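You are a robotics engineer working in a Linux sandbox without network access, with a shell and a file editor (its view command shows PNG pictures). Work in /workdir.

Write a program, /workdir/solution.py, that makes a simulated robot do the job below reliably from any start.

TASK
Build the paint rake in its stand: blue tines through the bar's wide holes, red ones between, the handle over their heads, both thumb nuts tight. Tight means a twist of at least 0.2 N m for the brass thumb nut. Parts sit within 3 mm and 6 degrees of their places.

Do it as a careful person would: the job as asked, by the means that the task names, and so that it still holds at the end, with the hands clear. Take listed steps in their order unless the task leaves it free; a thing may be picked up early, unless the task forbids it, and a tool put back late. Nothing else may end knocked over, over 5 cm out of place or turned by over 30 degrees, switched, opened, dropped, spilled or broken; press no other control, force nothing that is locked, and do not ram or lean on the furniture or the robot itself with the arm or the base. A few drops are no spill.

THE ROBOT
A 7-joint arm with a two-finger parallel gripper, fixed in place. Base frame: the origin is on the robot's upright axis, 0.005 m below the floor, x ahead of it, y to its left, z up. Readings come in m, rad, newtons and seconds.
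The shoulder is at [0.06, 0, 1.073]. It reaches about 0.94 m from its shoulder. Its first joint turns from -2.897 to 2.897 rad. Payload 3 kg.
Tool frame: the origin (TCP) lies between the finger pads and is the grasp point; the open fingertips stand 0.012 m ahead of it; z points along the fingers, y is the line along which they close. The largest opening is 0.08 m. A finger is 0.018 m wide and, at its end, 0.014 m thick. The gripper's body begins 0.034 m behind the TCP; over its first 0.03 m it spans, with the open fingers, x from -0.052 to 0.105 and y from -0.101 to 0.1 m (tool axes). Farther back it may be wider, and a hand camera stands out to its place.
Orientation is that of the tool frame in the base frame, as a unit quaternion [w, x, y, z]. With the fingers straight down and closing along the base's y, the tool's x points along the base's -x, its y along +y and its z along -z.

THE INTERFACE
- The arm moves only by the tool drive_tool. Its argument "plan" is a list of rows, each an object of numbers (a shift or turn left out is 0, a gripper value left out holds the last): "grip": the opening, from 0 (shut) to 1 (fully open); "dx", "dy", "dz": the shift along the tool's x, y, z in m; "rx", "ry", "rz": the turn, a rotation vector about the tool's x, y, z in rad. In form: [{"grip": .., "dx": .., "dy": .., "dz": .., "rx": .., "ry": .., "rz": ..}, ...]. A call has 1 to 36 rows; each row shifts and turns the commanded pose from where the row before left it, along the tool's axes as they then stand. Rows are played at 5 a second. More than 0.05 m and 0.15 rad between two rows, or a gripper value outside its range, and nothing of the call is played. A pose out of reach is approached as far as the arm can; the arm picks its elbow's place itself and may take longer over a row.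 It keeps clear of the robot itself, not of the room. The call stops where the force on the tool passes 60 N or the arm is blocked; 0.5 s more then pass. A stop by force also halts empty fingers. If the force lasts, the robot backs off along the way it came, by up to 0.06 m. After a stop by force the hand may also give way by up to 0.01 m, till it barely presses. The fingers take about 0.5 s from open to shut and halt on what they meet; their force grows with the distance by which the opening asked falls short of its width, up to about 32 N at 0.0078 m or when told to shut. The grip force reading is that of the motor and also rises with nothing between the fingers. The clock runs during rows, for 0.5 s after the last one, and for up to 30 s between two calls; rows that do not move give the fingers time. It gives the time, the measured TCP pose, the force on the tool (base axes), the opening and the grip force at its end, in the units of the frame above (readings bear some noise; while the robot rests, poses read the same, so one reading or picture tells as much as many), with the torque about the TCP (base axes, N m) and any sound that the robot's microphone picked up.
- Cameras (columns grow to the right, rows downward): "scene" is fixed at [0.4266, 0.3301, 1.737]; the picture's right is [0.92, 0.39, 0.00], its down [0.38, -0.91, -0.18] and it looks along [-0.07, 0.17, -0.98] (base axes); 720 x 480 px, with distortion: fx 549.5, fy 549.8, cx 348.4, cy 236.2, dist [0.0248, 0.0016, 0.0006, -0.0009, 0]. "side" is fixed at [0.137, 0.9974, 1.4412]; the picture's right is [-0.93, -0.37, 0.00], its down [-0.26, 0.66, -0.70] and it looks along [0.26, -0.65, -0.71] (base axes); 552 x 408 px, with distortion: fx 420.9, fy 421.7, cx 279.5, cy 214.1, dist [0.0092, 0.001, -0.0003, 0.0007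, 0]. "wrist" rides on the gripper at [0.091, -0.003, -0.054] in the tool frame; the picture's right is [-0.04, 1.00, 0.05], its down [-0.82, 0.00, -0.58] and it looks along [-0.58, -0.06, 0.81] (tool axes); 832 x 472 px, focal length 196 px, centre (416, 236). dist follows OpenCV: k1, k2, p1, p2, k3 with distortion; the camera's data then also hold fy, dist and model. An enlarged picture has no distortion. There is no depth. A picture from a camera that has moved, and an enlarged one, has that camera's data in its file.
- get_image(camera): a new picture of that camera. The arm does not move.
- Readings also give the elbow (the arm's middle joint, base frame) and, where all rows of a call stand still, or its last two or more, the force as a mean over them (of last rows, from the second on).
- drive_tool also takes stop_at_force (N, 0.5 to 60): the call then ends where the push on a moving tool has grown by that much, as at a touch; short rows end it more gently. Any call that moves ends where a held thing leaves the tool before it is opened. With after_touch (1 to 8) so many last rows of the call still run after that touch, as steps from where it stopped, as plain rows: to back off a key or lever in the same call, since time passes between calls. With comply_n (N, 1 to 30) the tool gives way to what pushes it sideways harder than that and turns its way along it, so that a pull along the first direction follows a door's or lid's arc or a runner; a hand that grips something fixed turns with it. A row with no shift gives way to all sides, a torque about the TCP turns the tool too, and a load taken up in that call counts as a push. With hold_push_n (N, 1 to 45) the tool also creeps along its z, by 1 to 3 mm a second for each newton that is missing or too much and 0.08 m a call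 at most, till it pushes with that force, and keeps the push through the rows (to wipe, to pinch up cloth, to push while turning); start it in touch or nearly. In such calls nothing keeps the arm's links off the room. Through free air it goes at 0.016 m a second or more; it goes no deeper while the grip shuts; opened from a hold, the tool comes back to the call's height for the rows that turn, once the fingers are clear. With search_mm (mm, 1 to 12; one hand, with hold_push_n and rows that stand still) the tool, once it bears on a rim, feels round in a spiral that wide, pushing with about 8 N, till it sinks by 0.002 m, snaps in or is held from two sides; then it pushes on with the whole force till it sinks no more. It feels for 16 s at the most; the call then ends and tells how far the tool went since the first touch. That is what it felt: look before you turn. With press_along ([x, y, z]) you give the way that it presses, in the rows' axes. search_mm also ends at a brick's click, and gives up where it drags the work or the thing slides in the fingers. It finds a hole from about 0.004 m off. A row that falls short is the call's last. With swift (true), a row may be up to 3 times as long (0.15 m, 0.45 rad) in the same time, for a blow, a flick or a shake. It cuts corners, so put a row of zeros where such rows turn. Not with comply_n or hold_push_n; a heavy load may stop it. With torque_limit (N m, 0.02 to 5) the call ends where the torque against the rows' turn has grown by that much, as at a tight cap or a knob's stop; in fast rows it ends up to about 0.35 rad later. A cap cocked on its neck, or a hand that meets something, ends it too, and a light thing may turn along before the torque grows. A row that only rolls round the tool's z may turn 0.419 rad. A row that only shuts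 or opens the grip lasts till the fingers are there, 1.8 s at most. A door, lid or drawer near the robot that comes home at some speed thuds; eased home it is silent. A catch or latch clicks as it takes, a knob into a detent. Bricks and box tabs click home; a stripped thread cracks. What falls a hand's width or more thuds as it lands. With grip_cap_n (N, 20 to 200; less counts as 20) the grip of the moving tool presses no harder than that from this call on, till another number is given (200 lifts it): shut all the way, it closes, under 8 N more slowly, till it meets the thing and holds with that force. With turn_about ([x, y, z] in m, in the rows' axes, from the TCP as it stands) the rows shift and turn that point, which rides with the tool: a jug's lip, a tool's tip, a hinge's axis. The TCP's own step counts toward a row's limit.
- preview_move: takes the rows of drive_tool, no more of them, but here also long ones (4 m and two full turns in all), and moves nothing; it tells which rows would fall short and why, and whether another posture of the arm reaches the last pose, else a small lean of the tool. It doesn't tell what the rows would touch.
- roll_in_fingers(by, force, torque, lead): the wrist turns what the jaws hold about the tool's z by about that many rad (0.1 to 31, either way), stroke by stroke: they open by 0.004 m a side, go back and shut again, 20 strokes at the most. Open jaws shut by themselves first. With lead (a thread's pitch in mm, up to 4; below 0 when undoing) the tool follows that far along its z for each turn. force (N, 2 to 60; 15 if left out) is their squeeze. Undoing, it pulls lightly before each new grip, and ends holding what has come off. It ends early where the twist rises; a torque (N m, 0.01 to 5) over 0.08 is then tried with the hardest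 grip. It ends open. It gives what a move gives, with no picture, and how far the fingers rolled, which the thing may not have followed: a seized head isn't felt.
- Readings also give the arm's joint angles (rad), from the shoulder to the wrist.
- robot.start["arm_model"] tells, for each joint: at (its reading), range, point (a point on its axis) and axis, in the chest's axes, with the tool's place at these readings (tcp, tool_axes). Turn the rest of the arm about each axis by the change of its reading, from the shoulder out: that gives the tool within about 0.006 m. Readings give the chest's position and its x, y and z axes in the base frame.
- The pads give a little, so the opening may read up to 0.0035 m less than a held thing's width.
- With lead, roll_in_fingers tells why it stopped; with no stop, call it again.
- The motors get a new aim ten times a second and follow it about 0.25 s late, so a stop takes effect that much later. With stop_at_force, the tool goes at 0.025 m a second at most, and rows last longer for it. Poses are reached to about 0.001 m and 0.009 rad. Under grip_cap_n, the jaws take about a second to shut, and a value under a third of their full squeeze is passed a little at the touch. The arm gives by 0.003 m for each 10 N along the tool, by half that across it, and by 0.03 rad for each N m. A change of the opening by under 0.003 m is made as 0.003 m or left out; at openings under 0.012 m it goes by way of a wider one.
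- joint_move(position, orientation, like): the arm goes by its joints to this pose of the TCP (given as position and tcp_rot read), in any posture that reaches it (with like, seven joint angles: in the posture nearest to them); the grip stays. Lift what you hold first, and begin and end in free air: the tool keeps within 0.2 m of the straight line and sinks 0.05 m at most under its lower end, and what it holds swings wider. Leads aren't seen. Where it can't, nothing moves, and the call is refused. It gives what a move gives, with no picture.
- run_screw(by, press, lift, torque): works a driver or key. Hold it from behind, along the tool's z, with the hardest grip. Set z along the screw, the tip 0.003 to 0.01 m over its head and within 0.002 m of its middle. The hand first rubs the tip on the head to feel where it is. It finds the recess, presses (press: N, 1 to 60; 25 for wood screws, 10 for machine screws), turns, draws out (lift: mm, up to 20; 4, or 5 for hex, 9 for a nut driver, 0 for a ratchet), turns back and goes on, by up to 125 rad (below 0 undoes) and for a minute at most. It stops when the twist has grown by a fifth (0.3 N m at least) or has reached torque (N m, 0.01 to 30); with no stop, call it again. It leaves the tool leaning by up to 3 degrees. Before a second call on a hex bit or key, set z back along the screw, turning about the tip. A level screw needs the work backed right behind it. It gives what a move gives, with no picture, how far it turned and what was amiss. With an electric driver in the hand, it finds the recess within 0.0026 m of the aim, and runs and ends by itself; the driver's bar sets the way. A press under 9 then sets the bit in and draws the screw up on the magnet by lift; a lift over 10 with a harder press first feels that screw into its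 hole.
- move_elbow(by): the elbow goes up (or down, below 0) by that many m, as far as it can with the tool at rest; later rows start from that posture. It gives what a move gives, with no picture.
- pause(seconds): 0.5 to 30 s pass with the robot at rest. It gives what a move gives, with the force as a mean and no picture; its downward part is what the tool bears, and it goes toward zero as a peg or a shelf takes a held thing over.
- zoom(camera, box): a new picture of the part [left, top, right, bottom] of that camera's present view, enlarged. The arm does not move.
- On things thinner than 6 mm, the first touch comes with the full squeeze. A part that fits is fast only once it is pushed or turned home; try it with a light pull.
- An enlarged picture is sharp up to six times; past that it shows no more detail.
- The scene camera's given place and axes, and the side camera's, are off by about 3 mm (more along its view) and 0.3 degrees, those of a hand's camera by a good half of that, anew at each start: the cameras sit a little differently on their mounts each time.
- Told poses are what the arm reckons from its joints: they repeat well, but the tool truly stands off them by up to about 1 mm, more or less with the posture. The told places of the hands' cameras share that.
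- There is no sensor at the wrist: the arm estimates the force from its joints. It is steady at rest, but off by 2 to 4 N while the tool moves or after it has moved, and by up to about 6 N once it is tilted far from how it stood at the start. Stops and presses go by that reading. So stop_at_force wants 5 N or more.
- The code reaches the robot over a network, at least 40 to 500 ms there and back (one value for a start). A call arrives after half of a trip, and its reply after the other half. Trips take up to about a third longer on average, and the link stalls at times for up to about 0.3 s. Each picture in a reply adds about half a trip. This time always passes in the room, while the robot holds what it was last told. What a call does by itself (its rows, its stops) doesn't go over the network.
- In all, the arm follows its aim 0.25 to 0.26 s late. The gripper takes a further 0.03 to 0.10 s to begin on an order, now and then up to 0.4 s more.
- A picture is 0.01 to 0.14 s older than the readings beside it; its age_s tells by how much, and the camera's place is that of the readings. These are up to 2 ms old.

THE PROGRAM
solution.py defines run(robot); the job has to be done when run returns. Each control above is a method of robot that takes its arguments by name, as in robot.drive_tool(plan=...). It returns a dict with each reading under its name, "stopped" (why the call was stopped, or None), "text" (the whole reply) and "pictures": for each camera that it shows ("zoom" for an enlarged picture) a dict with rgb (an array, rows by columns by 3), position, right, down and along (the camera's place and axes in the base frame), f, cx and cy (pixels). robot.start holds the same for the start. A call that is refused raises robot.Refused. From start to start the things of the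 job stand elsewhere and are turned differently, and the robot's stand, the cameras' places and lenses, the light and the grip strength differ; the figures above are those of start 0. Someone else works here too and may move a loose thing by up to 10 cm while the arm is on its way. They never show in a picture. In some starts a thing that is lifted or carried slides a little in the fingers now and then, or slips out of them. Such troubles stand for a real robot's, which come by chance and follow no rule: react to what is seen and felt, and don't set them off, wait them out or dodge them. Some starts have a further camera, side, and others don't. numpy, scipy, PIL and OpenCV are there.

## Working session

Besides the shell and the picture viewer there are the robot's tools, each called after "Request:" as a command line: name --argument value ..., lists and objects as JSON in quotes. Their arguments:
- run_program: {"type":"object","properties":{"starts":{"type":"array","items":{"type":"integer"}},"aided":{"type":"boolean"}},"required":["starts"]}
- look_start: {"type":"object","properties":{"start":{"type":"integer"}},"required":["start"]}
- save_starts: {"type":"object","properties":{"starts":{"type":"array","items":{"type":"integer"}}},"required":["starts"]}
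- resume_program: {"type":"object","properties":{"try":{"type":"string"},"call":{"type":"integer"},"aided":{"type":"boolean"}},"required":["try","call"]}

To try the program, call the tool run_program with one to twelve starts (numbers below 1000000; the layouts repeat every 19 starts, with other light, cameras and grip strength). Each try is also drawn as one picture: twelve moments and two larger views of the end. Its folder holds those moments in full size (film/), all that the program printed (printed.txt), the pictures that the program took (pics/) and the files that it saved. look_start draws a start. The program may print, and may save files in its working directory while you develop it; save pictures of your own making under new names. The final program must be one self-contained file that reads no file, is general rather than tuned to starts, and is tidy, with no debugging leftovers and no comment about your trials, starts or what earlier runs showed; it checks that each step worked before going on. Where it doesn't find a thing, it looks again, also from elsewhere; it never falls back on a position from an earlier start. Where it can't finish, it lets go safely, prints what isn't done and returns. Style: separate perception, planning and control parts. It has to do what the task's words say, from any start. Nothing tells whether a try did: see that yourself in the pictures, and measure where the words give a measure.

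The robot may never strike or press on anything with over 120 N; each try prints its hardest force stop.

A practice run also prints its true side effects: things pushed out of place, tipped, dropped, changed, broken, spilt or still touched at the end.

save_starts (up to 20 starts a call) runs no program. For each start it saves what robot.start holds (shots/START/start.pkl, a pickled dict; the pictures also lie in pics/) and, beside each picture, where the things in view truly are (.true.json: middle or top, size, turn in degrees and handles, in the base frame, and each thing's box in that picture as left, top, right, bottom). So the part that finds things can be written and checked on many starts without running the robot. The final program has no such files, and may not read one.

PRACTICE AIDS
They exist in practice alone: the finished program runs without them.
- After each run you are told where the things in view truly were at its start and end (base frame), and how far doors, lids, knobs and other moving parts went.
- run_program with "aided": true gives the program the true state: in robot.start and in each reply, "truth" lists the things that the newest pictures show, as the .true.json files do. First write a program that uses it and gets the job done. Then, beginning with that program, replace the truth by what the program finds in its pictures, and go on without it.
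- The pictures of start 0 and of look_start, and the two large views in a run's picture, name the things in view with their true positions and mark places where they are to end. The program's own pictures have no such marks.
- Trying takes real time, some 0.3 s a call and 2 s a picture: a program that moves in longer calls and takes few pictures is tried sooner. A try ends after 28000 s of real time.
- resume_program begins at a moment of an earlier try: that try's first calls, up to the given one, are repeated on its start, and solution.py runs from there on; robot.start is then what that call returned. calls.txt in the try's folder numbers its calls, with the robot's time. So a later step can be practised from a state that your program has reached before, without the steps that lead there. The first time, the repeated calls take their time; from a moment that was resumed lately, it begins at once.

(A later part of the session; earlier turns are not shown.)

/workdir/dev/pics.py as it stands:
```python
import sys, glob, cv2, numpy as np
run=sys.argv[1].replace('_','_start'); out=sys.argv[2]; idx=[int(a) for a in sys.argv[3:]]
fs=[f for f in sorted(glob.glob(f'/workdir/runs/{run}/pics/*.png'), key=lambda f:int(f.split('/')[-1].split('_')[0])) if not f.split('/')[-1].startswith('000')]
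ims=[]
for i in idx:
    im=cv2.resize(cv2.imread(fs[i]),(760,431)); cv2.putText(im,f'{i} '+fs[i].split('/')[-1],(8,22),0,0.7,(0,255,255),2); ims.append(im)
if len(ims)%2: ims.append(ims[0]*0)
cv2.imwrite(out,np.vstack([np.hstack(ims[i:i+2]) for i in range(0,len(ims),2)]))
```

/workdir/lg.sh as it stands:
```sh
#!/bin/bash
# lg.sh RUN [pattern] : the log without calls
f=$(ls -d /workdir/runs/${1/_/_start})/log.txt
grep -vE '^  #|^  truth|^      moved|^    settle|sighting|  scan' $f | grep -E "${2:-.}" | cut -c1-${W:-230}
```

Request:
run_program --starts '[147,151,158,159,160,161,162,163,164,165,166,167]'

```text
start 147: the program ran to its end; ended at 781 s after 458 calls; force stops 0; side effects: none; picture: runs/049_start147/film.png
truly, at the start (base frame, m): grey rake stand middle [0.701, 0.316, 0.951], turned -68.0 degrees; rake bar middle [0.581, 0.252, 0.942], turned -55.0 degrees; broad blue tine middle [0.55, 0.512, 0.953], turned -174.0 degrees; fine red tine middle [0.517, 0.538, 0.953], turned 109.0 degrees; fine red tine middle [0.582, 0.485, 0.953], turned 106.0 degrees; fine red tine middle [0.578, 0.547, 0.953], turned -74.0 degrees; fine red tine middle [0.611, 0.521, 0.953], turned 66.0 degrees; broad blue tine middle [0.546, 0.573, 0.953], turned 105.0 degrees; rake handle middle [0.82, 0.001, 0.937], turned -38.0 degrees; brass thumb nut middle [0.847, 0.187, 0.921], turned -44.0 degrees; brass thumb nut middle [0.891, 0.118, 0.921], turned -75.0 degrees
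truly, at the end (base frame, m): grey rake stand middle [0.7, 0.317, 0.951], turned -68.0 degrees; rake bar middle [0.7, 0.318, 1.007], turned -68.0 degrees; broad blue tine middle [0.673, 0.385, 0.976], turned -174.0 degrees; fine red tine middle [0.684, 0.358, 0.976], turned 142.0 degrees; fine red tine middle [0.695, 0.331, 0.976], turned 136.0 degrees; fine red tine middle [0.706, 0.304, 0.976], turned -75.0 degrees; fine red tine middle [0.717, 0.277, 0.976], turned 80.0 degrees; broad blue tine middle [0.728, 0.25, 0.976], turned 101.0 degrees; rake handle middle [0.701, 0.317, 1.033], turned 112.0 degrees; brass thumb nut middle [0.739, 0.221, 1.026], turned 14.0 degrees; brass thumb nut middle [0.661, 0.414, 1.027], turned 139.0 degrees; white-tipped stir stick middle [0.92, 0.353, 0.99], turned 166.0 degrees; rubber dabber middle [0.805, 0.485, 0.96], turned -49.0 degrees; white paint cup middle [0.94, 0.348, 0.967], turned -34.0 degrees; teaspoon middle [0.709, 0.584, 0.926], turned -45.0 degrees; tine block middle [0.564, 0.529, 0.943], turned -39.0 degrees
the handle: the part does not lie as it was seen
The nuts held twists of 0.51 and 0.41 N m.
The rake is built and both nuts are tight.

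start 151: the program ran to its end; ended at 824 s after 588 calls; force stops 0; side effects: none; picture: runs/049_start151/film.png
truly, at the start (base frame, m): grey rake stand middle [0.365, 0.473, 0.798], turned -36.0 degrees; rake bar middle [0.318, 0.381, 0.79], turned -46.0 degrees; broad blue tine middle [0.243, 0.619, 0.8], turned -85.0 degrees; fine red tine middle [0.218, 0.645, 0.8], turned -34.0 degrees; fine red tine middle [0.267, 0.594, 0.8], turned 19.0 degrees; fine red tine middle [0.271, 0.646, 0.8], turned 16.0 degrees; fine red tine middle [0.295, 0.621, 0.8], turned -158.0 degrees; broad blue tine middle [0.246, 0.672, 0.8], turned -100.0 degrees; rake handle middle [0.508, 0.209, 0.785], turned -49.0 degrees; brass thumb nut middle [0.512, 0.318, 0.772], turned -101.0 degrees; brass thumb nut middle [0.538, 0.403, 0.772], turned -49.0 degrees; brush pot middle [0.749, 0.151, 0.818], turned 138.0 degrees; white-tipped stir stick middle [0.587, 0.516, 0.832], turned 161.0 degrees; white paint cup middle [0.604, 0.51, 0.812], turned -39.0 degrees
truly, at the end (base frame, m): grey rake stand middle [0.37, 0.468, 0.798], turned -36.0 degrees; rake bar middle [0.371, 0.468, 0.847], turned -36.0 degrees; broad blue tine middle [0.321, 0.504, 0.82], turned -114.0 degrees; fine red tine middle [0.361, 0.475, 0.82], turned -92.0 degrees; fine red tine middle [0.341, 0.489, 0.82], turned 103.0 degrees; fine red tine middle [0.401, 0.446, 0.82], turned 17.0 degrees; fine red tine middle [0.381, 0.461, 0.82], turned -159.0 degrees; broad blue tine middle [0.421, 0.432, 0.82], turned -90.0 degrees; rake handle middle [0.372, 0.468, 0.869], turned -36.0 degrees; brass thumb nut middle [0.442, 0.416, 0.864], turned -56.0 degrees; brass thumb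 nut middle [0.299, 0.52, 0.864], turned 168.0 degrees; white-tipped stir stick middle [0.588, 0.519, 0.831], turned 161.0 degrees; rubber dabber middle [0.451, 0.643, 0.803], turned -48.0 degrees; tine block middle [0.256, 0.633, 0.791], turned -46.0 degrees; white paint cup middle [0.604, 0.514, 0.812], turned -40.0 degrees; teaspoon middle [0.363, 0.728, 0.775], turned -44.0 degrees
the second nut: a move was cut short (stopped in row 4: the held thing left the tool; the commanded pose is now the measured one)
The nuts held twists of 0.37 and 0.33 N m.
The rake is built and both nuts are tight.

start 158: the program ran to its end; ended at 672 s after 438 calls; force stops 0; side effects: none; picture: runs/049_start158/film.png
truly, at the start (base frame, m): grey rake stand middle [0.484, 0.583, 0.853], turned -35.0 degrees; rake bar middle [0.393, 0.496, 0.844], turned -48.0 degrees; broad blue tine middle [0.247, 0.664, 0.855], turned 100.0 degrees; fine red tine middle [0.225, 0.699, 0.855], turned -11.0 degrees; fine red tine middle [0.269, 0.63, 0.855], turned 125.0 degrees; fine red tine middle [0.285, 0.688, 0.855], turned -31.0 degrees; fine red tine middle [0.307, 0.654, 0.855], turned 56.0 degrees; broad blue tine middle [0.263, 0.723, 0.855], turned 122.0 degrees; rake handle middle [0.632, 0.295, 0.839], turned -46.0 degrees; brass thumb nut middle [0.671, 0.483, 0.825], turned -155.0 degrees; brass thumb nut middle [0.595, 0.409, 0.825], turned 134.0 degrees
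truly, at the end (base frame, m): grey rake stand middle [0.484, 0.583, 0.853], turned -35.0 degrees; rake bar middle [0.485, 0.583, 0.905], turned -35.0 degrees; broad blue tine middle [0.426, 0.624, 0.876], turned 92.0 degrees; fine red tine middle [0.496, 0.574, 0.876], turned -61.0 degrees; fine red tine middle [0.45, 0.608, 0.876], turned 66.0 degrees; fine red tine middle [0.52, 0.558, 0.876], turned -21.0 degrees; fine red tine middle [0.473, 0.59, 0.876], turned 55.0 degrees; broad blue tine middle [0.543, 0.541, 0.876], turned 133.0 degrees; rake handle middle [0.484, 0.583, 0.929], turned -35.0 degrees; brass thumb nut middle [0.568, 0.523, 0.923], turned -35.0 degrees; brass thumb nut middle [0.401, 0.642, 0.924], turned -64.0 degrees; rubber dabber middle [0.568, 0.748, 0.862], turned -21.0 degrees; white-tipped stir stick middle [0.701, 0.645, 0.884], turned 125.0 degrees; teaspoon middle [0.459, 0.781, 0.829], turned -17.0 degrees; white paint cup middle [0.711, 0.63, 0.864], turned -75.0 degrees; fork middle [0.489, 0.809, 0.832], turned -21.0 degrees
the handle: the part does not lie as it was seen
The nuts held twists of 0.75 and 0.41 N m.
the last check: the handle does not lie on the tines' heads
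the last check: the handle does not lie on the tines' heads
the last check: the handle does not lie on the tines' heads
the last check: the handle does not lie on the tines' heads
The rake is built and both nuts are tight.

start 159: the program ran to its end; ended at 763 s after 457 calls; force stops 0; side effects: none; picture: runs/049_start159/film.png
truly, at the start (base frame, m): grey rake stand middle [0.483, 0.457, 0.83], turned -41.0 degrees; rake bar middle [0.44, 0.333, 0.822], turned -50.0 degrees; broad blue tine middle [0.292, 0.595, 0.832], turned -162.0 degrees; fine red tine middle [0.272, 0.632, 0.832], turned -160.0 degrees; fine red tine middle [0.312, 0.558, 0.832], turned -96.0 degrees; fine red tine middle [0.332, 0.617, 0.832], turned 64.0 degrees; fine red tine middle [0.352, 0.58, 0.832], turned 41.0 degrees; broad blue tine middle [0.312, 0.654, 0.832], turned -64.0 degrees; rake handle middle [0.668, 0.153, 0.818], turned -45.0 degrees; brass thumb nut middle [0.688, 0.382, 0.804], turned -98.0 degrees; brass thumb nut middle [0.669, 0.26, 0.804], turned -107.0 degrees
truly, at the end (base frame, m): grey rake stand middle [0.482, 0.458, 0.83], turned -41.0 degrees; rake bar middle [0.483, 0.457, 0.88], turned -42.0 degrees; broad blue tine middle [0.428, 0.506, 0.853], turned 175.0 degrees; fine red tine middle [0.494, 0.447, 0.852], turned 159.0 degrees; fine red tine middle [0.45, 0.487, 0.853], turned -143.0 degrees; fine red tine middle [0.516, 0.428, 0.852], turned 55.0 degrees; fine red tine middle [0.472, 0.467, 0.852], turned 84.0 degrees; broad blue tine middle [0.537, 0.409, 0.852], turned -63.0 degrees; rake handle middle [0.484, 0.457, 0.903], turned -42.0 degrees; brass thumb nut middle [0.404, 0.527, 0.898], turned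 -99.0 degrees; brass thumb nut middle [0.561, 0.388, 0.898], turned -126.0 degrees; rubber dabber middle [0.543, 0.603, 0.84], turned -55.0 degrees; tine block middle [0.312, 0.606, 0.823], turned -61.0 degrees; teaspoon middle [0.459, 0.708, 0.808], turned -51.0 degrees; plastic paint spreader middle [0.616, 0.663, 0.805], turned -53.0 degrees; fork middle [0.504, 0.714, 0.811], turned -55.0 degrees
the second nut: the part does not lie as it was seen
The nuts held twists of 0.41 and 0.39 N m.
The rake is built and both nuts are tight.

start 160: the program ran to its end; ended at 685 s after 403 calls; force stops 0; side effects: none; picture: runs/049_start160/film.png
truly, at the start (base frame, m): grey rake stand middle [0.427, 0.474, 0.916], turned -41.0 degrees; rake bar middle [0.322, 0.437, 0.906], turned -38.0 degrees; broad blue tine middle [0.217, 0.642, 0.918], turned -174.0 degrees; fine red tine middle [0.186, 0.673, 0.918], turned -135.0 degrees; fine red tine middle [0.247, 0.611, 0.918], turned -47.0 degrees; fine red tine middle [0.251, 0.676, 0.918], turned 35.0 degrees; fine red tine middle [0.282, 0.645, 0.918], turned -119.0 degrees; broad blue tine middle [0.22, 0.707, 0.918], turned 135.0 degrees; rake handle middle [0.581, 0.17, 0.901], turned -41.0 degrees; brass thumb nut middle [0.603, 0.422, 0.886], turned -22.0 degrees; brass thumb nut middle [0.62, 0.286, 0.886], turned -39.0 degrees
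truly, at the end (base frame, m): grey rake stand middle [0.436, 0.483, 0.916], turned -47.0 degrees; rake bar middle [0.436, 0.484, 0.972], turned -47.0 degrees; broad blue tine middle [0.384, 0.54, 0.941], turned 144.0 degrees; fine red tine middle [0.447, 0.473, 0.941], turned 168.0 degrees; fine red tine middle [0.405, 0.518, 0.941], turned -103.0 degrees; fine red tine middle [0.466, 0.45, 0.941], turned 32.0 degrees; fine red tine middle [0.425, 0.495, 0.941], turned -134.0 degrees; broad blue tine middle [0.488, 0.427, 0.94], turned 113.0 degrees; rake handle middle [0.436, 0.484, 0.998], turned -47.0 degrees; brass thumb nut middle [0.51, 0.403, 0.991], turned -112.0 degrees; brass thumb nut middle [0.362, 0.564, 0.992], turned 46.0 degrees; white-tipped stir stick middle [0.62, 0.6, 0.946], turned 142.0 degrees; white paint cup middle [0.634, 0.589, 0.926], turned -57.0 degrees; rubber dabber middle [0.441, 0.684, 0.928], turned -37.0 degrees; tine block middle [0.234, 0.659, 0.907], turned -45.0 degrees; plastic paint spreader middle [0.491, 0.761, 0.886], turned -35.0 degrees
The nuts held twists of 0.42 and 0.36 N m.
The rake is built and both nuts are tight.

start 161: the program ran to its end; ended at 796 s after 498 calls; force stops 1, the hardest at 68 N; side effects: rake handle was dropped, not set down; picture: runs/049_start161/film.png
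truly, at the start (base frame, m): grey rake stand middle [0.376, 0.548, 0.789], turned 129.0 degrees; rake bar middle [0.214, 0.505, 0.781], turned -30.0 degrees; broad blue tine middle [0.139, 0.71, 0.791], turned -39.0 degrees; fine red tine middle [0.113, 0.745, 0.791], turned 41.0 degrees; fine red tine middle [0.165, 0.674, 0.791], turned -84.0 degrees; fine red tine middle [0.178, 0.738, 0.791], turned 155.0 degrees; fine red tine middle [0.204, 0.703, 0.791], turned -61.0 degrees; broad blue tine middle [0.152, 0.774, 0.791], turned 83.0 degrees; rake handle middle [0.591, 0.282, 0.777], turned -21.0 degrees; brass thumb nut middle [0.567, 0.419, 0.764], turned 64.0 degrees; brass thumb nut middle [0.624, 0.385, 0.764], turned 12.0 degrees
truly, at the end (base frame, m): grey rake stand middle [0.376, 0.548, 0.789], turned 129.0 degrees; rake bar middle [0.376, 0.549, 0.836], turned -51.0 degrees; broad blue tine middle [0.327, 0.609, 0.81], turned -81.0 degrees; fine red tine middle [0.385, 0.537, 0.81], turned -12.0 degrees; fine red tine middle [0.346, 0.585, 0.81], turned -130.0 degrees; fine red tine middle [0.404, 0.513, 0.81], turned 163.0 degrees; fine red tine middle [0.366, 0.561, 0.81], turned -54.0 degrees; broad blue tine middle [0.424, 0.489, 0.81], turned 82.0 degrees; rake handle middle [0.706, 0.248, 0.77], turned 17.0 degrees; brass thumb nut middle [0.567, 0.419, 0.764], turned 64.0 degrees; brass thumb nut middle [0.624, 0.385, 0.764], turned 12.0 degrees; brush pot middle [0.752, 0.369, 0.816], turned 98.0 degrees; white paint cup middle [0.566, 0.639, 0.809], turned -54.0 degrees; white-tipped stir stick middle [0.55, 0.65, 0.83], turned 146.0 degrees
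the handle: a move was cut short (stopped in row 3: the held thing left the tool; the commanded pose is now the measured one)
the handle: a move was cut short (stopped in row 3: the force on the tool passed its limit at 68 N (the readings are from after the stop); the commanded pose is now the measured one)
the handle: the loaded stand was not found
the handle: the loaded stand was not found
the handle: the loaded stand was not found
the handle: the loaded stand was not found
the handle: the loaded stand was not found
the handle: the loaded stand was not found
Not done: the handle, the first nut, the second nut, tightening the nuts, the last check

start 162: the program ran to its end; ended at 804 s after 446 calls; force stops 0; side effects: none; picture: runs/049_start162/film.png
truly, at the start (base frame, m): grey rake stand middle [0.417, 0.479, 0.913], turned -38.0 degrees; rake bar middle [0.374, 0.354, 0.904], turned -30.0 degrees; broad blue tine middle [0.146, 0.556, 0.915], turned -172.0 degrees; fine red tine middle [0.102, 0.556, 0.915], turned 48.0 degrees; fine red tine middle [0.19, 0.556, 0.915], turned -104.0 degrees; fine red tine middle [0.146, 0.604, 0.915], turned 140.0 degrees; fine red tine middle [0.19, 0.604, 0.915], turned 114.0 degrees; broad blue tine middle [0.102, 0.604, 0.915], turned 4.0 degrees; rake handle middle [0.639, 0.229, 0.9], turned -31.0 degrees; brass thumb nut middle [0.577, 0.402, 0.886], turned -42.0 degrees; brass thumb nut middle [0.651, 0.385, 0.886], turned 38.0 degrees; tine block middle [0.146, 0.58, 0.905], turned 0.0 degrees
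truly, at the end (base frame, m): grey rake stand middle [0.417, 0.479, 0.913], turned -38.0 degrees; rake bar middle [0.417, 0.479, 0.964], turned -38.0 degrees; broad blue tine middle [0.357, 0.528, 0.935], turned -172.0 degrees; fine red tine middle [0.38, 0.508, 0.935], turned 62.0 degrees; fine red tine middle [0.404, 0.489, 0.935], turned -95.0 degrees; fine red tine middle [0.429, 0.47, 0.935], turned 100.0 degrees; fine red tine middle [0.453, 0.45, 0.935], turned 111.0 degrees; broad blue tine middle [0.477, 0.432, 0.935], turned -5.0 degrees; rake handle middle [0.417, 0.48, 0.988], turned -39.0 degrees; brass thumb nut middle [0.331, 0.548, 0.983], turned -95.0 degrees; brass thumb nut middle [0.503, 0.411, 0.982], turned -76.0 degrees; rubber dabber middle [0.408, 0.68, 0.926], turned -46.0 degrees; white-tipped stir stick middle [0.671, 0.518, 0.947], turned -147.0 degrees; white paint cup middle [0.687, 0.528, 0.927], turned 13.0 degrees; plastic paint spreader middle [0.472, 0.752, 0.887], turned -44.0 degrees; fork middle [0.345, 0.792, 0.893], turned -46.0 degrees
The nuts held twists of 0.93 and 0.42 N m.
The rake is built and both nuts are tight.

start 163: the program ran to its end; ended at 710 s after 454 calls; force stops 0; side effects: none; picture: runs/049_start163/film.png
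truly, at the start (base frame, m): grey rake stand middle [0.547, 0.35, 0.83], turned -42.0 degrees; rake bar middle [0.393, 0.306, 0.822], turned -62.0 degrees; broad blue tine middle [0.304, 0.49, 0.831], turned 0.0 degrees; fine red tine middle [0.283, 0.524, 0.831], turned -3.0 degrees; fine red tine middle [0.325, 0.457, 0.831], turned 19.0 degrees; fine red tine middle [0.341, 0.513, 0.831], turned 23.0 degrees; fine red tine middle [0.361, 0.48, 0.831], turned 1.0 degrees; broad blue tine middle [0.32, 0.547, 0.831], turned -8.0 degrees; rake handle middle [0.593, 0.081, 0.818], turned -44.0 degrees; brass thumb nut middle [0.497, 0.248, 0.806], turned -47.0 degrees; brass thumb nut middle [0.624, 0.151, 0.806], turned -79.0 degrees; tine block middle [0.322, 0.502, 0.823], turned -58.0 degrees; rubber dabber middle [0.539, 0.526, 0.842], turned -97.0 degrees; plastic paint spreader middle [0.616, 0.522, 0.807], turned -95.0 degrees; teaspoon middle [0.547, 0.645, 0.811], turned -93.0 degrees; fork middle [0.578, 0.622, 0.813], turned -97.0 degrees
truly, at the end (base frame, m): grey rake stand middle [0.547, 0.35, 0.83], turned -42.0 degrees; rake bar middle [0.547, 0.351, 0.874], turned -43.0 degrees; broad blue tine middle [0.496, 0.398, 0.849], turned -20.0 degrees; fine red tine middle [0.556, 0.342, 0.849], turned -44.0 degrees; fine red tine middle [0.516, 0.38, 0.849], turned -22.0 degrees; fine red tine middle [0.577, 0.323, 0.849], turned 21.0 degrees; fine red tine middle [0.536, 0.361, 0.849], turned 12.0 degrees; broad blue tine middle [0.597, 0.304, 0.849], turned -10.0 degrees; rake handle middle [0.547, 0.352, 0.895], turned -43.0 degrees; brass thumb nut middle [0.474, 0.418, 0.89], turned -76.0 degrees; brass thumb nut middle [0.619, 0.284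, 0.89], turned 141.0 degrees; rubber dabber middle [0.539, 0.526, 0.842], turned -97.0 degrees; tall clear cup middle [0.753, 0.395, 0.857], turned -113.0 degrees; white-tipped stir stick middle [0.758, 0.299, 0.86], turned 149.0 degrees; plastic paint spreader middle [0.616, 0.522, 0.807], turned -95.0 degrees; white paint cup middle [0.771, 0.29, 0.842], turned -51.0 degrees
The nuts held twists of 0.39 and 0.34 N m.
The rake is built and both nuts are tight.

start 164: the program ran to its end; ended at 1036 s after 549 calls; force stops 0; side effects: none; picture: runs/049_start164/film.png
truly, at the start (base frame, m): grey rake stand middle [0.499, 0.602, 0.817], turned -39.0 degrees; rake bar middle [0.484, 0.467, 0.809], turned -27.0 degrees; broad blue tine middle [0.277, 0.674, 0.819], turned -31.0 degrees; fine red tine middle [0.258, 0.705, 0.819], turned -27.0 degrees; fine red tine middle [0.296, 0.643, 0.819], turned 165.0 degrees; fine red tine middle [0.311, 0.695, 0.819], turned -171.0 degrees; fine red tine middle [0.33, 0.664, 0.819], turned -67.0 degrees; broad blue tine middle [0.292, 0.726, 0.819], turned 43.0 degrees; rake handle middle [0.729, 0.354, 0.805], turned -52.0 degrees; brass thumb nut middle [0.712, 0.529, 0.791], turned 7.0 degrees; brass thumb nut middle [0.789, 0.477, 0.791], turned -46.0 degrees
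truly, at the end (base frame, m): grey rake stand middle [0.501, 0.603, 0.817], turned -40.0 degrees; rake bar middle [0.502, 0.603, 0.866], turned -40.0 degrees; broad blue tine middle [0.454, 0.644, 0.839], turned -52.0 degrees; fine red tine middle [0.512, 0.595, 0.839], turned -78.0 degrees; fine red tine middle [0.473, 0.627, 0.839], turned 105.0 degrees; fine red tine middle [0.531, 0.578, 0.839], turned -163.0 degrees; fine red tine middle [0.493, 0.611, 0.839], turned -56.0 degrees; broad blue tine middle [0.55, 0.562, 0.839], turned 41.0 degrees; rake handle middle [0.502, 0.603, 0.888], turned -40.0 degrees; brass thumb nut middle [0.571, 0.544, 0.883], turned 140.0 degrees; brass thumb nut middle [0.433, 0.661, 0.884], turned -154.0 degrees; rubber dabber middle [0.503, 0.812, 0.824], turned -34.0 degrees; white-tipped stir stick middle [0.756, 0.71, 0.844], turned 131.0 degrees; tine block middle [0.294, 0.685, 0.81], turned -58.0 degrees; white paint cup middle [0.767, 0.698, 0.827], turned -68.0 degrees; teaspoon middle [0.398, 0.873, 0.796], turned -30.0 degrees
the handle: the part does not lie as it was seen
The nuts held twists of 0.62 and 0.36 N m.
The rake is built and both nuts are tight.

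start 165: the program ran to its end; ended at 857 s after 515 calls; force stops 0; side effects: none; picture: runs/049_start165/film.png
truly, at the start (base frame, m): grey rake stand middle [0.345, 0.649, 0.716], turned -45.0 degrees; rake bar middle [0.278, 0.558, 0.709], turned -27.0 degrees; broad blue tine middle [0.123, 0.717, 0.717], turned -37.0 degrees; fine red tine middle [0.097, 0.742, 0.717], turned 85.0 degrees; fine red tine middle [0.148, 0.691, 0.717], turned -116.0 degrees; fine red tine middle [0.151, 0.745, 0.717], turned -32.0 degrees; fine red tine middle [0.176, 0.72, 0.717], turned 80.0 degrees; broad blue tine middle [0.125, 0.771, 0.717], turned -173.0 degrees; rake handle middle [0.498, 0.458, 0.705], turned -31.0 degrees; brass thumb nut middle [0.533, 0.601, 0.695], turned -49.0 degrees; brass thumb nut middle [0.481, 0.554, 0.695], turned -84.0 degrees; tine block middle [0.137, 0.731, 0.71], turned -45.0 degrees
truly, at the end (base frame, m): grey rake stand middle [0.345, 0.649, 0.716], turned -46.0 degrees; rake bar middle [0.345, 0.649, 0.755], turned 134.0 degrees; broad blue tine middle [0.301, 0.695, 0.733], turned -31.0 degrees; fine red tine middle [0.354, 0.641, 0.733], turned 14.0 degrees; fine red tine middle [0.319, 0.677, 0.733], turned -46.0 degrees; fine red tine middle [0.372, 0.623, 0.733], turned -33.0 degrees; fine red tine middle [0.337, 0.658, 0.733], turned 77.0 degrees; broad blue tine middle [0.389, 0.604, 0.733], turned -170.0 degrees; rake handle middle [0.346, 0.649, 0.774], turned -46.0 degrees; brass thumb nut middle [0.282, 0.714, 0.77], turned -156.0 degrees; brass thumb nut middle [0.408, 0.584, 0.769], turned -6.0 degrees; white-tipped stir stick middle [0.519, 0.759, 0.756], turned -167.0 degrees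; white paint cup middle [0.536, 0.763, 0.736], turned -7.0 degrees; rubber dabber middle [0.355, 0.861, 0.728], turned -33.0 degrees; tine block middle [0.136, 0.731, 0.71], turned -45.0 degrees; teaspoon middle [0.252, 0.919, 0.698], turned -29.0 degrees
the bar in the stand: a move was cut short (stopped in row 6: the held thing left the tool; the commanded pose is now the measured one)
The nuts held twists of 0.58 and 0.39 N m.
The rake is built and both nuts are tight.

start 166: the program ran to its end; ended at 1637 s after 789 calls; force stops 0; side effects: none; picture: runs/049_start166/film.png
truly, at the start (base frame, m): grey rake stand middle [0.701, 0.316, 0.951], turned -68.0 degrees; rake bar middle [0.581, 0.252, 0.942], turned -55.0 degrees; broad blue tine middle [0.55, 0.512, 0.953], turned -175.0 degrees; fine red tine middle [0.517, 0.538, 0.953], turned 109.0 degrees; fine red tine middle [0.582, 0.485, 0.953], turned 106.0 degrees; fine red tine middle [0.578, 0.547, 0.953], turned -74.0 degrees; fine red tine middle [0.611, 0.521, 0.953], turned 66.0 degrees; broad blue tine middle [0.546, 0.573, 0.953], turned 105.0 degrees; rake handle middle [0.82, 0.001, 0.937], turned -38.0 degrees; brass thumb nut middle [0.847, 0.187, 0.921], turned -44.0 degrees; brass thumb nut middle [0.891, 0.118, 0.921], turned -75.0 degrees; tine block middle [0.564, 0.529, 0.943], turned -39.0 degrees
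truly, at the end (base frame, m): grey rake stand middle [0.701, 0.316, 0.951], turned -68.0 degrees; rake bar middle [0.7, 0.317, 1.007], turned -68.0 degrees; broad blue tine middle [0.673, 0.384, 0.976], turned -167.0 degrees; fine red tine middle [0.683, 0.357, 0.976], turned 140.0 degrees; fine red tine middle [0.695, 0.33, 0.976], turned 135.0 degrees; fine red tine middle [0.705, 0.303, 0.976], turned -74.0 degrees; fine red tine middle [0.716, 0.277, 0.976], turned 86.0 degrees; broad blue tine middle [0.727, 0.25, 0.976], turned 102.0 degrees; rake handle middle [0.7, 0.317, 1.033], turned 112.0 degrees; brass thumb nut middle [0.739, 0.22, 1.029], turned -31.0 degrees; brass thumb nut middle [1.274, -0.377, 0.927], turned 115.0 degrees; tine block middle [0.563, 0.53, 0.943], turned -39.0 degrees
the first nut: a move was cut short (stopped in row 14: the held thing left the tool; the commanded pose is now the measured one)
the first nut: a move was cut short (stopped in row 19: the held thing left the tool; the commanded pose is now the measured one)
the second nut: the nut was not found
the second nut: the nut was not found
the second nut: the nut was not found
the second nut: the nut was not found
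the second nut: the nut was not found
the second nut: the nut was not found
the second nut: something is in the hand's way
the second nut: the nut was not found
Not done: the second nut, tightening the nuts, the last check

start 167: the program ran to its end; ended at 869 s after 492 calls; force stops 0; side effects: none; picture: runs/049_start167/film.png
truly, at the start (base frame, m): grey rake stand middle [0.6, 0.527, 0.749], turned -14.0 degrees; rake bar middle [0.446, 0.485, 0.741], turned -33.0 degrees; broad blue tine middle [0.38, 0.667, 0.751], turned 47.0 degrees; fine red tine middle [0.351, 0.695, 0.751], turned 27.0 degrees; fine red tine middle [0.409, 0.638, 0.751], turned -63.0 degrees; fine red tine middle [0.411, 0.698, 0.751], turned -59.0 degrees; fine red tine middle [0.44, 0.67, 0.751], turned 15.0 degrees; broad blue tine middle [0.382, 0.727, 0.751], turned -121.0 degrees; rake handle middle [0.731, 0.285, 0.738], turned -29.0 degrees; brass thumb nut middle [0.794, 0.453, 0.725], turned -9.0 degrees; brass thumb nut middle [0.826, 0.403, 0.725], turned -177.0 degrees; tine block middle [0.395, 0.683, 0.742], turned -45.0 degrees
truly, at the end (base frame, m): grey rake stand middle [0.582, 0.512, 0.749], turned -16.0 degrees; rake bar middle [0.581, 0.512, 0.793], turned -16.0 degrees; broad blue tine middle [0.513, 0.532, 0.769], turned 40.0 degrees; fine red tine middle [0.568, 0.516, 0.769], turned -5.0 degrees; fine red tine middle [0.541, 0.524, 0.769], turned -94.0 degrees; fine red tine middle [0.623, 0.5, 0.768], turned -50.0 degrees; fine red tine middle [0.595, 0.508, 0.769], turned 24.0 degrees; broad blue tine middle [0.65, 0.492, 0.768], turned -120.0 degrees; rake handle middle [0.582, 0.513, 0.814], turned -16.0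 degrees; brass thumb nut middle [0.484, 0.54, 0.809], turned 28.0 degrees; brass thumb nut middle [0.679, 0.484, 0.808], turned 28.0 degrees; white-tipped stir stick middle [0.765, 0.594, 0.784], turned 156.0 degrees; rubber dabber middle [0.545, 0.664, 0.757], turned -73.0 degrees; white paint cup middle [0.78, 0.587, 0.765], turned -43.0 degrees; plastic paint spreader middle [0.628, 0.696, 0.726], turned -71.0 degrees; fork middle [0.544, 0.773, 0.731], turned -73.0 degrees
The nuts held twists of 0.45 and 0.41 N m.
The rake is built and both nuts are tight.
```

```bash
cd /workdir && sed -n '/STEP the handle/,$p' runs/049_start161/log.txt | grep -vE '^      moved|settle' | sed -e "s/{'stop_at_force': //" -e 's/ Mz [-0-9.]*//' | cut -c1-190 | head -48; echo; W=170 ./lg.sh 049_158 | sed -n '/STEP the last/,$p' | grep -E 'seated|misfit|centre|track bar'
```

```text
STEP the handle at call 156 real 193 cpu 12
  #157 drive 3  t 255.40 [425.2 487.8 916.4] F [2.2, -1.1, 0.2] open 24.60 0.00 q [-0.15  1.99  0.1   0.77 -1.39]
  #158 drive 14  t 258.80 [401.5 567.7 917. ] F [1.3, 0.1, -0.4] open 79.60 0.10 q [-0.39  1.75  0.26  0.89  0.19]
  track stand [pic 40 rec 48] <stand [375.82 547.16 756.39] yaw 128.85 tilt 0.0 sup 0.65>
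  track bar [pic 40 rec 49] <bar [376.6  547.23 811.67] yaw 128.84 tilt 0.0 sup 0.96> [-0.43  0.2  -0.04]
  #160 drive 10  t 261.90 [595.2 312.9 922.5] F [1.8, -1.2, -0.7] open 79.60 0.10 q [-0.42  1.93  0.23  0.83 -0.81]
  candidates handle [pic 41 rec 50] <handle [590.89 281.68 756.71] yaw 158.56 tilt 0.0 sup 0.91>
inspect handle [pic 41 rec 51] <handle [590.89 281.68 756.71] yaw 158.56 tilt 0.0 sup 0.91>
      option <[605.03 276.25 785.34] [176.86 -33.48   0.  ]> 35.77 stretch 529.23 room 40.08 cost 5.98
  #162 drive 14  t 266.40 [606.  276.4 917.3] F [0.6, -1.3, 1.2] open 35.90 0.10 q [-0.17  1.98  0.09  0.79 -2.35]
  #163 drive 11 15} t 271.20 [605.7 276.8 814.2] F [0.8, 0.4, 1.7] open 35.90 0.10 q [-0.15  1.97  0.14  0.59 -2.39]
  last look [pic 42 rec 52] <handle [591.13 281.52 756.44] yaw 158.59 tilt 0.0 sup 0.99> [ 0.06 -0.21  0.18]
  #165 drive 8 8} t 273.50 [605.5 276.8 786.2] F [1.0, -1.3, 1.5] open 35.90 0.00 q [-0.16  1.96  0.17  0.55 -2.41]
  #166 drive 1  t 274.50 [605.5 276.7 786.1] F [1.2, -1.6, 2.4] open 19.90 52.10 q [-0.15  1.96  0.17  0.55 -2.42]
  #167 drive 14  t 275.50 [605.6 276.6 882.5] F [0.1, 0.2, 1.4] open 0.00 39.70 q [-0.17  1.99  0.12  0.72 -2.37] STOP stopped in row 3: the held thing left the tool
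TROUBLE the handle a move was cut short (stopped in row 3: the held thing left the tool; the commanded pose is now the measured one)
  #168 drive 6  t 277.30 [605.5 276.5 882.7] F [1.3, 0.8, 0.6] open 0.00 39.90 q [-0.17  1.98  0.11  0.72 -2.37]
  #169 drive 3  t 278.40 [605.8 276.1 916.6] F [1.5, -0.5, -0.4] open 0.00 40.50 q [-0.17  1.98  0.09  0.79 -2.36]
AGAIN the handle at call 169 real 205 cpu 14
  #170 drive 17  t 283.20 [401.3 567.1 916.3] F [0.3, -2.3, 2.7] open 80.00 0.10 q [-0.36  1.75  0.23  0.89  0.21]
  track stand [pic 43 rec 53] <stand [375.85 546.98 756.21] yaw 128.81 tilt 0.0 sup 0.70>
  track bar [pic 43 rec 54] <bar [376.62 547.05 811.46] yaw 128.80 tilt 0.0 sup 0.95> [-0.43  0.1  -0.21]
  #172 drive 11  t 286.50 [604.2 314.3 921.2] F [1.5, -1.2, 0.5] open 80.00 0.00 q [-0.38  1.9   0.22  0.84 -0.81]
inspect handle [pic 44 rec 55] <handle [594.09 286.7  756.71] yaw 158.18 tilt 0.0 sup 0.97>
      option <[608.05 281.15 785.62] [176.75 -34.06   0.  ]> 35.77 stretch 534.04 room 35.15 cost 5.93
  #174 drive 14  t 290.50 [607.3 281.3 916.8] F [2.2, -1.2, 1.8] open 35.90 0.10 q [-0.13  1.96  0.07  0.8  -2.34]
  #175 drive 11 15} t 295.20 [607.7 280.6 813.6] F [0.3, -0.6, 0.9] open 35.90 0.10 q [-0.12  1.96  0.11  0.6  -2.37]
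  last look [pic 45 rec 56] <handle [594.99 288.46 756.51] yaw 158.17 tilt 0.0 sup 0.51> [ 0.87  1.73 -0.04]
  #177 drive 8 8} t 297.50 [608.8 283.3 785.3] F [1.6, -2.0, 1.1] open 35.90 0.00 q [-0.1   1.93  0.12  0.56 -2.36]
  #178 drive 1  t 298.50 [608.8 283.2 785.4] F [1.6, -1.9, 1.1] open 19.50 52.30 q [-0.1   1.94  0.12  0.56 -2.36]
  #179 drive 14  t 302.00 [385.2 535.6 933.7] F [1.7, -1.1, 0.2] open 19.10 52.00 q [-0.04  1.92  0.02  0.83 -1.24]
  #180 drive 2 15} t 303.20 [385.8 535.4 918.2] F [0.8, -0.2, 1.1] open 19.10 52.00 q [-0.04  1.91  0.02  0.81 -1.24]
  in hand [pic 46 rec 57] <handle [383.19 538.93 889.58] yaw 128.56 tilt 0.5 sup 0.71> [-14.72   0.    28.92] [-4.6   0.25 28.56] [0.02 0.59 0.05]
  #182 drive 3  t 305.20 [379.6 542.9 890.3] F [1.1, -1.5, 1.2] open 19.10 51.70 q [-0.07  1.9   0.06  0.77 -1.24]
  #183 drive 3  t 306.30 [380.2 543.3 891.3] F [1.1, -0.5, 0.3] open 19.10 52.20 q [-0.06  1.9   0.06  0.77 -1.24]
  #184 drive 3  t 307.50 [380.6 543.1 891.2] F [1.5, -0.9, 0.6] open 19.10 52.60 q [-0.06  1.91  0.06  0.76 -1.26]
  #185 drive 3  t 308.70 [379.9 543.2 891.7] F [-0.6, -1.4, -0.2] open 19.10 51.60 q [-0.06  1.91  0.05  0.76 -1.25]
  #186 drive 3  t 309.90 [379.9 543.4 891.4] F [-1.4, -0.7, 0.8] open 19.10 52.30 q [-0.06  1.91  0.05  0.76 -1.25]
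  #187 drive 3  t 311.00 [380.1 543.3 891. ] F [0.9, -2.5, 2.3] open 19.10 52.30 q [-0.06  1.91  0.05  0.76 -1.24]
  #188 drive 23 7} t 314.60 [380.  544.8 877.1] F [1.5, -0.7, 2.4] open 19.50 51.90 q [-0.06  1.9   0.04  0.75 -1.23] STOP stopped in row 15: TOUCH
  down [ 0.1   1.4  11.01]
  #189 drive 4  t 316.00 [380.3 543.9 902.8] F [0.7, -0.7, -2.4] open 19.50 52.60 q [-0.05  1.9   0.04  0.79 -1.24]
  #190 drive 3  t 317.20 [380.7 542.2 934.5] F [-0.2, 0.4, -0.7] open 19.50 52.50 q [-0.04  1.9   0.04  0.84 -1.24]
  #191 drive 2 15} t 318.40 [379.8 542.2 917.8] F [0.7, -0.2, 1.9] open 19.50 52.30 q [-0.04  1.91  0.04  0.81 -1.24]
  in hand [pic 47 rec 58] <handle [377.69 544.75 896.06] yaw 128.84 tilt 5.1 sup 0.86> [-4.6   0.25 28.56] [-3.16  0.39 22.09] [ 0.03  6.14 -0.07]
  #193 drive 3  t 319.90 [379.5 543.6 886. ] F [-1.3, 1.5, 5.3] open 19.50 52.00 q [ 0.01  1.94  0.14  0.7  -1.33]
  #194 drive 3  t 321.10 [379.5 543.6 885.2] F [-1.4, 0.1, 5.7] open 19.50 52.20 q [ 0.01  1.94  0.13  0.7  -1.32]
  #195 drive 3  t 322.30 [379.4 543.6 884.8] F [0.4, 0.0, 6.0] open 19.50 51.90 q [ 0.02  1.93  0.14  0.71 -1.33]

  track bar [pic 79 rec 104] <bar [485.3  581.66 878.73] yaw 144.53 tilt 0.0 sup 0.85> [-0.76  0.25 -0.01]
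handle seated [pic 79 rec 105] <handle [485.18 581.62 908.06] yaw 144.25 tilt 2.2 sup 0.95> [0.08 0.1  0.61]
  misfits [0.35 0.85 3.33] [ 0.27 -0.16 -2.12]
  track bar [pic 80 rec 107] <bar [485.33 581.6  878.71] yaw 144.53 tilt 0.0 sup 0.88> [-0.62  0.03 -0.02]
handle seated [pic 80 rec 108] <handle [485.27 581.4  908.43] yaw 144.21 tilt 2.4 sup 0.94> [-0.08  0.2   1.  ]
  misfits [0.23 1.03 4.01] [ 0.14 -0.11 -2.02]
  track bar [pic 81 rec 110] <bar [485.61 581.63 878.61] yaw 144.52 tilt 0.0 sup 0.84> [-0.68 -0.18 -0.11]
handle seated [pic 81 rec 111] <handle [485.42 581.61 908.06] yaw 144.22 tilt 2.3 sup 0.94> [0.14 0.12 0.73]
  misfits [0.42 0.91 3.51] [ 0.34 -0.16 -2.07]
  track bar [pic 82 rec 113] <bar [485.54 581.64 878.59] yaw 144.51 tilt 0.0 sup 0.85> [-0.7   0.03 -0.01]
handle seated [pic 82 rec 114] <handle [485.44 581.56 908.04] yaw 144.24 tilt 2.2 sup 0.94> [0.04 0.13 0.73]
  misfits [0.3  0.86 3.4 ] [ 0.23 -0.13 -1.95]
  track bar [pic 83 rec 116] <bar [485.48 581.68 878.71] yaw 144.54 tilt 0.0 sup 0.89> [-0.87 -0.    0.11]
handle seated [pic 83 rec 117] <handle [486.   582.02 905.77] yaw 144.83 tilt 1.2 sup 0.98> [-0.23 -0.58 -1.65]
  misfits [-0.26 -0.93 -2.  ] [-0.27  0.13 -1.31]
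off centre [-0.6   0.66 -0.  ]
```

```bash
cd /workdir && sed -n '/#195 drive/,$p' runs/049_start161/log.txt | grep -vE '^      moved|settle' | sed -e "s/{'stop_at_force': //" -e 's/ Mz [-0-9.]*//' -e 's/ q \[.*\]//' | cut -c1-170 | head -44; python3 dev/pics.py 049_161 /tmp/m161.png 45 46 47 48
```

```text
  #195 drive 3  t 322.30 [379.4 543.6 884.8] F [0.4, 0.0, 6.0] open 19.50 51.90
  #196 drive 3  t 323.40 [379.5 543.6 884.9] F [-0.4, -0.4, 4.6] open 19.50 51.90
  #197 drive 3  t 324.60 [379.3 544.1 884.9] F [-2.2, -1.3, 6.0] open 19.50 52.30
  #198 drive 3  t 325.80 [379.5 544.2 884.7] F [-1.5, -1.4, 6.0] open 19.50 51.80
  #199 drive 23 7} t 328.30 [379.7 545.  877.7] F [1.0, -1.1, 2.4] open 19.50 52.30 STOP stopped in row 10: TOUCH
  down [ 0.14  0.98 18.5 ]
  #200 drive 3  t 329.50 [379.4 543.4 895.1] F [2.1, 0.8, -0.2] open 19.50 52.00
  #201 drive 3  t 330.80 [381.  542.3 927.6] F [1.2, -0.6, -0.3] open 19.50 51.80
  #202 drive 2 15} t 332.00 [380.7 542.9 911.1] F [0.5, -1.8, 1.3] open 19.50 52.10
  in hand [pic 48 rec 59] <handle [378.07 546.3  895.08] yaw 129.30 tilt 6.2 sup 0.87> [-3.16  0.39 22.09] [-2.69  0.14 16.43] [-0.03 12.75 -0.52]
  #204 drive 3  t 333.50 [381.3 541.8 880. ] F [-0.6, -0.3, 7.1] open 19.50 52.00
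  #205 drive 3  t 334.60 [381.3 541.5 879.4] F [-1.8, -1.5, 7.9] open 19.50 52.50
  #206 drive 23 7} t 336.40 [381.2 541.7 877.2] F [-0.2, -0.6, 2.4] open 19.50 51.60 STOP stopped in row 6: TOUCH
  down [-0.22  0.48 24.19]
  #207 drive 3  t 337.60 [381.2 541.  890. ] F [-1.0, -1.9, -0.7] open 19.50 51.80
  #208 drive 16  t 341.40 [395.  560.7 950.1] F [0.8, -1.5, 0.0] open 19.50 52.50
  track stand [pic 49 rec 60] <stand [375.76 547.29 756.23] yaw 128.76 tilt 0.0 sup 0.51>
  track bar [pic 49 rec 61] <bar [377.06 546.69 811.48] yaw 128.80 tilt 0.0 sup 0.56> [-1.29 -0.11  0.02]
  #210 drive 15  t 345.10 [381.1 541.2 950.4] F [1.5, -1.1, 0.7] open 19.50 52.60
  #211 drive 5 15} t 347.50 [381.2 542.  904.4] F [0.3, -1.5, 0.7] open 19.50 52.10
  in hand [pic 50 rec 62] <handle [376.79 547.87 891.62] yaw 128.85 tilt 16.2 sup 0.65> [-2.69  0.14 16.43] [-4.41  0.11 14.56] [-0.5 29.  -0.6]
  #213 drive 5  t 350.10 [383.5 539.5 881.5] F [-3.8, -1.3, 18.2] open 19.90 52.60
  #214 drive 3  t 351.20 [384.  539.6 881.4] F [-6.0, -0.5, 24.7] open 19.90 52.00
  #215 drive 3  t 352.50 [384.  539.3 881.1] F [-5.5, 1.3, 27.2] open 19.90 52.10
  #216 drive 3  t 353.70 [384.7 539.4 881.1] F [-6.7, 0.6, 34.1] open 19.90 51.60
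  #217 drive 3  t 354.80 [385.  539.3 881.2] F [-6.7, 0.8, 39.8] open 19.90 52.20
  #218 drive 3  t 356.00 [384.9 539.2 881.2] F [-9.1, -2.5, 43.9] open 19.90 52.80
  #219 drive 25 7} t 357.40 [384.6 540.4 880. ] F [-0.9, -0.8, 2.5] open 19.90 51.80 STOP stopped in row 4: TOUCH
  down [ 0.77  2.27 31.81]
  #220 drive 2  t 358.40 [384.8 539.3 885.1] F [0.0, -0.8, 0.1] open 19.90 51.90
  #221 drive 3  t 359.60 [384.6 537.6 923.3] F [0.5, 0.0, 1.1] open 19.90 51.80
  #222 drive 3 15} t 361.10 [384.2 538.  900.1] F [0.1, -1.5, 1.8] open 19.90 52.10
  in hand [pic 51 rec 63] <handle [373.27 552.32 876.45] yaw 128.98 tilt 14.9 sup 0.46> [-4.41  0.11 14.56] [-4.22  0.22 29.6 ] [-0.58 44.13 -0.53]
  #224 drive 4  t 363.30 [390.7 532.1 898.4] F [-8.3, 5.1, 35.1] open 19.90 52.00
  #225 drive 3  t 364.40 [391.3 531.8 897.4] F [-8.6, 5.9, 49.3] open 19.90 51.90
  #226 drive 3  t 365.60 [391.8 531.9 895.9] F [-6.8, 7.4, 57.2] open 19.90 52.50
  #227 drive 3  t 366.60 [394.9 530.9 897.3] F [-0.5, -3.3, 3.8] open 19.90 52.60 STOP stopped in row 3: the force on the tool passed its limit at 68 N (the readings are 
TROUBLE the handle a move was cut short (stopped in row 3: the force on the tool passed its limit at 68 N (the readings are from after the stop); the commanded pose is no
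  #228 drive 6  t 368.40 [394.1 531.7 897.6] F [0.2, -3.4, 6.2] open 19.90 52.70 stops so far: 1, the hardest at 68 N
  #229 drive 4  t 369.80 [393.6 531.7 942.6] F [0.8, -3.5, -0.4] open 19.90 51.90 stops so far: 1, the hardest at 68 N
AGAIN the handle at call 229 real 311 cpu 17
  #230 drive 21  t 374.60 [ 378.6  548.1 1025.1] F [-0.5, -1.7, 0.0] open 19.90 52.10 stops so far: 1, the hardest at 68 N
  track stand [pic 52 rec 64] <stand [376.4  549.14 756.8 ] yaw 128.52 tilt 0.0 sup 0.03>
  #232 drive 3  t 376.20 [ 383.4  552.2 1025.6] F [0.2, -1.9, 2.2] open 19.90 51.80 stops so far: 1, the hardest at 68 N
```

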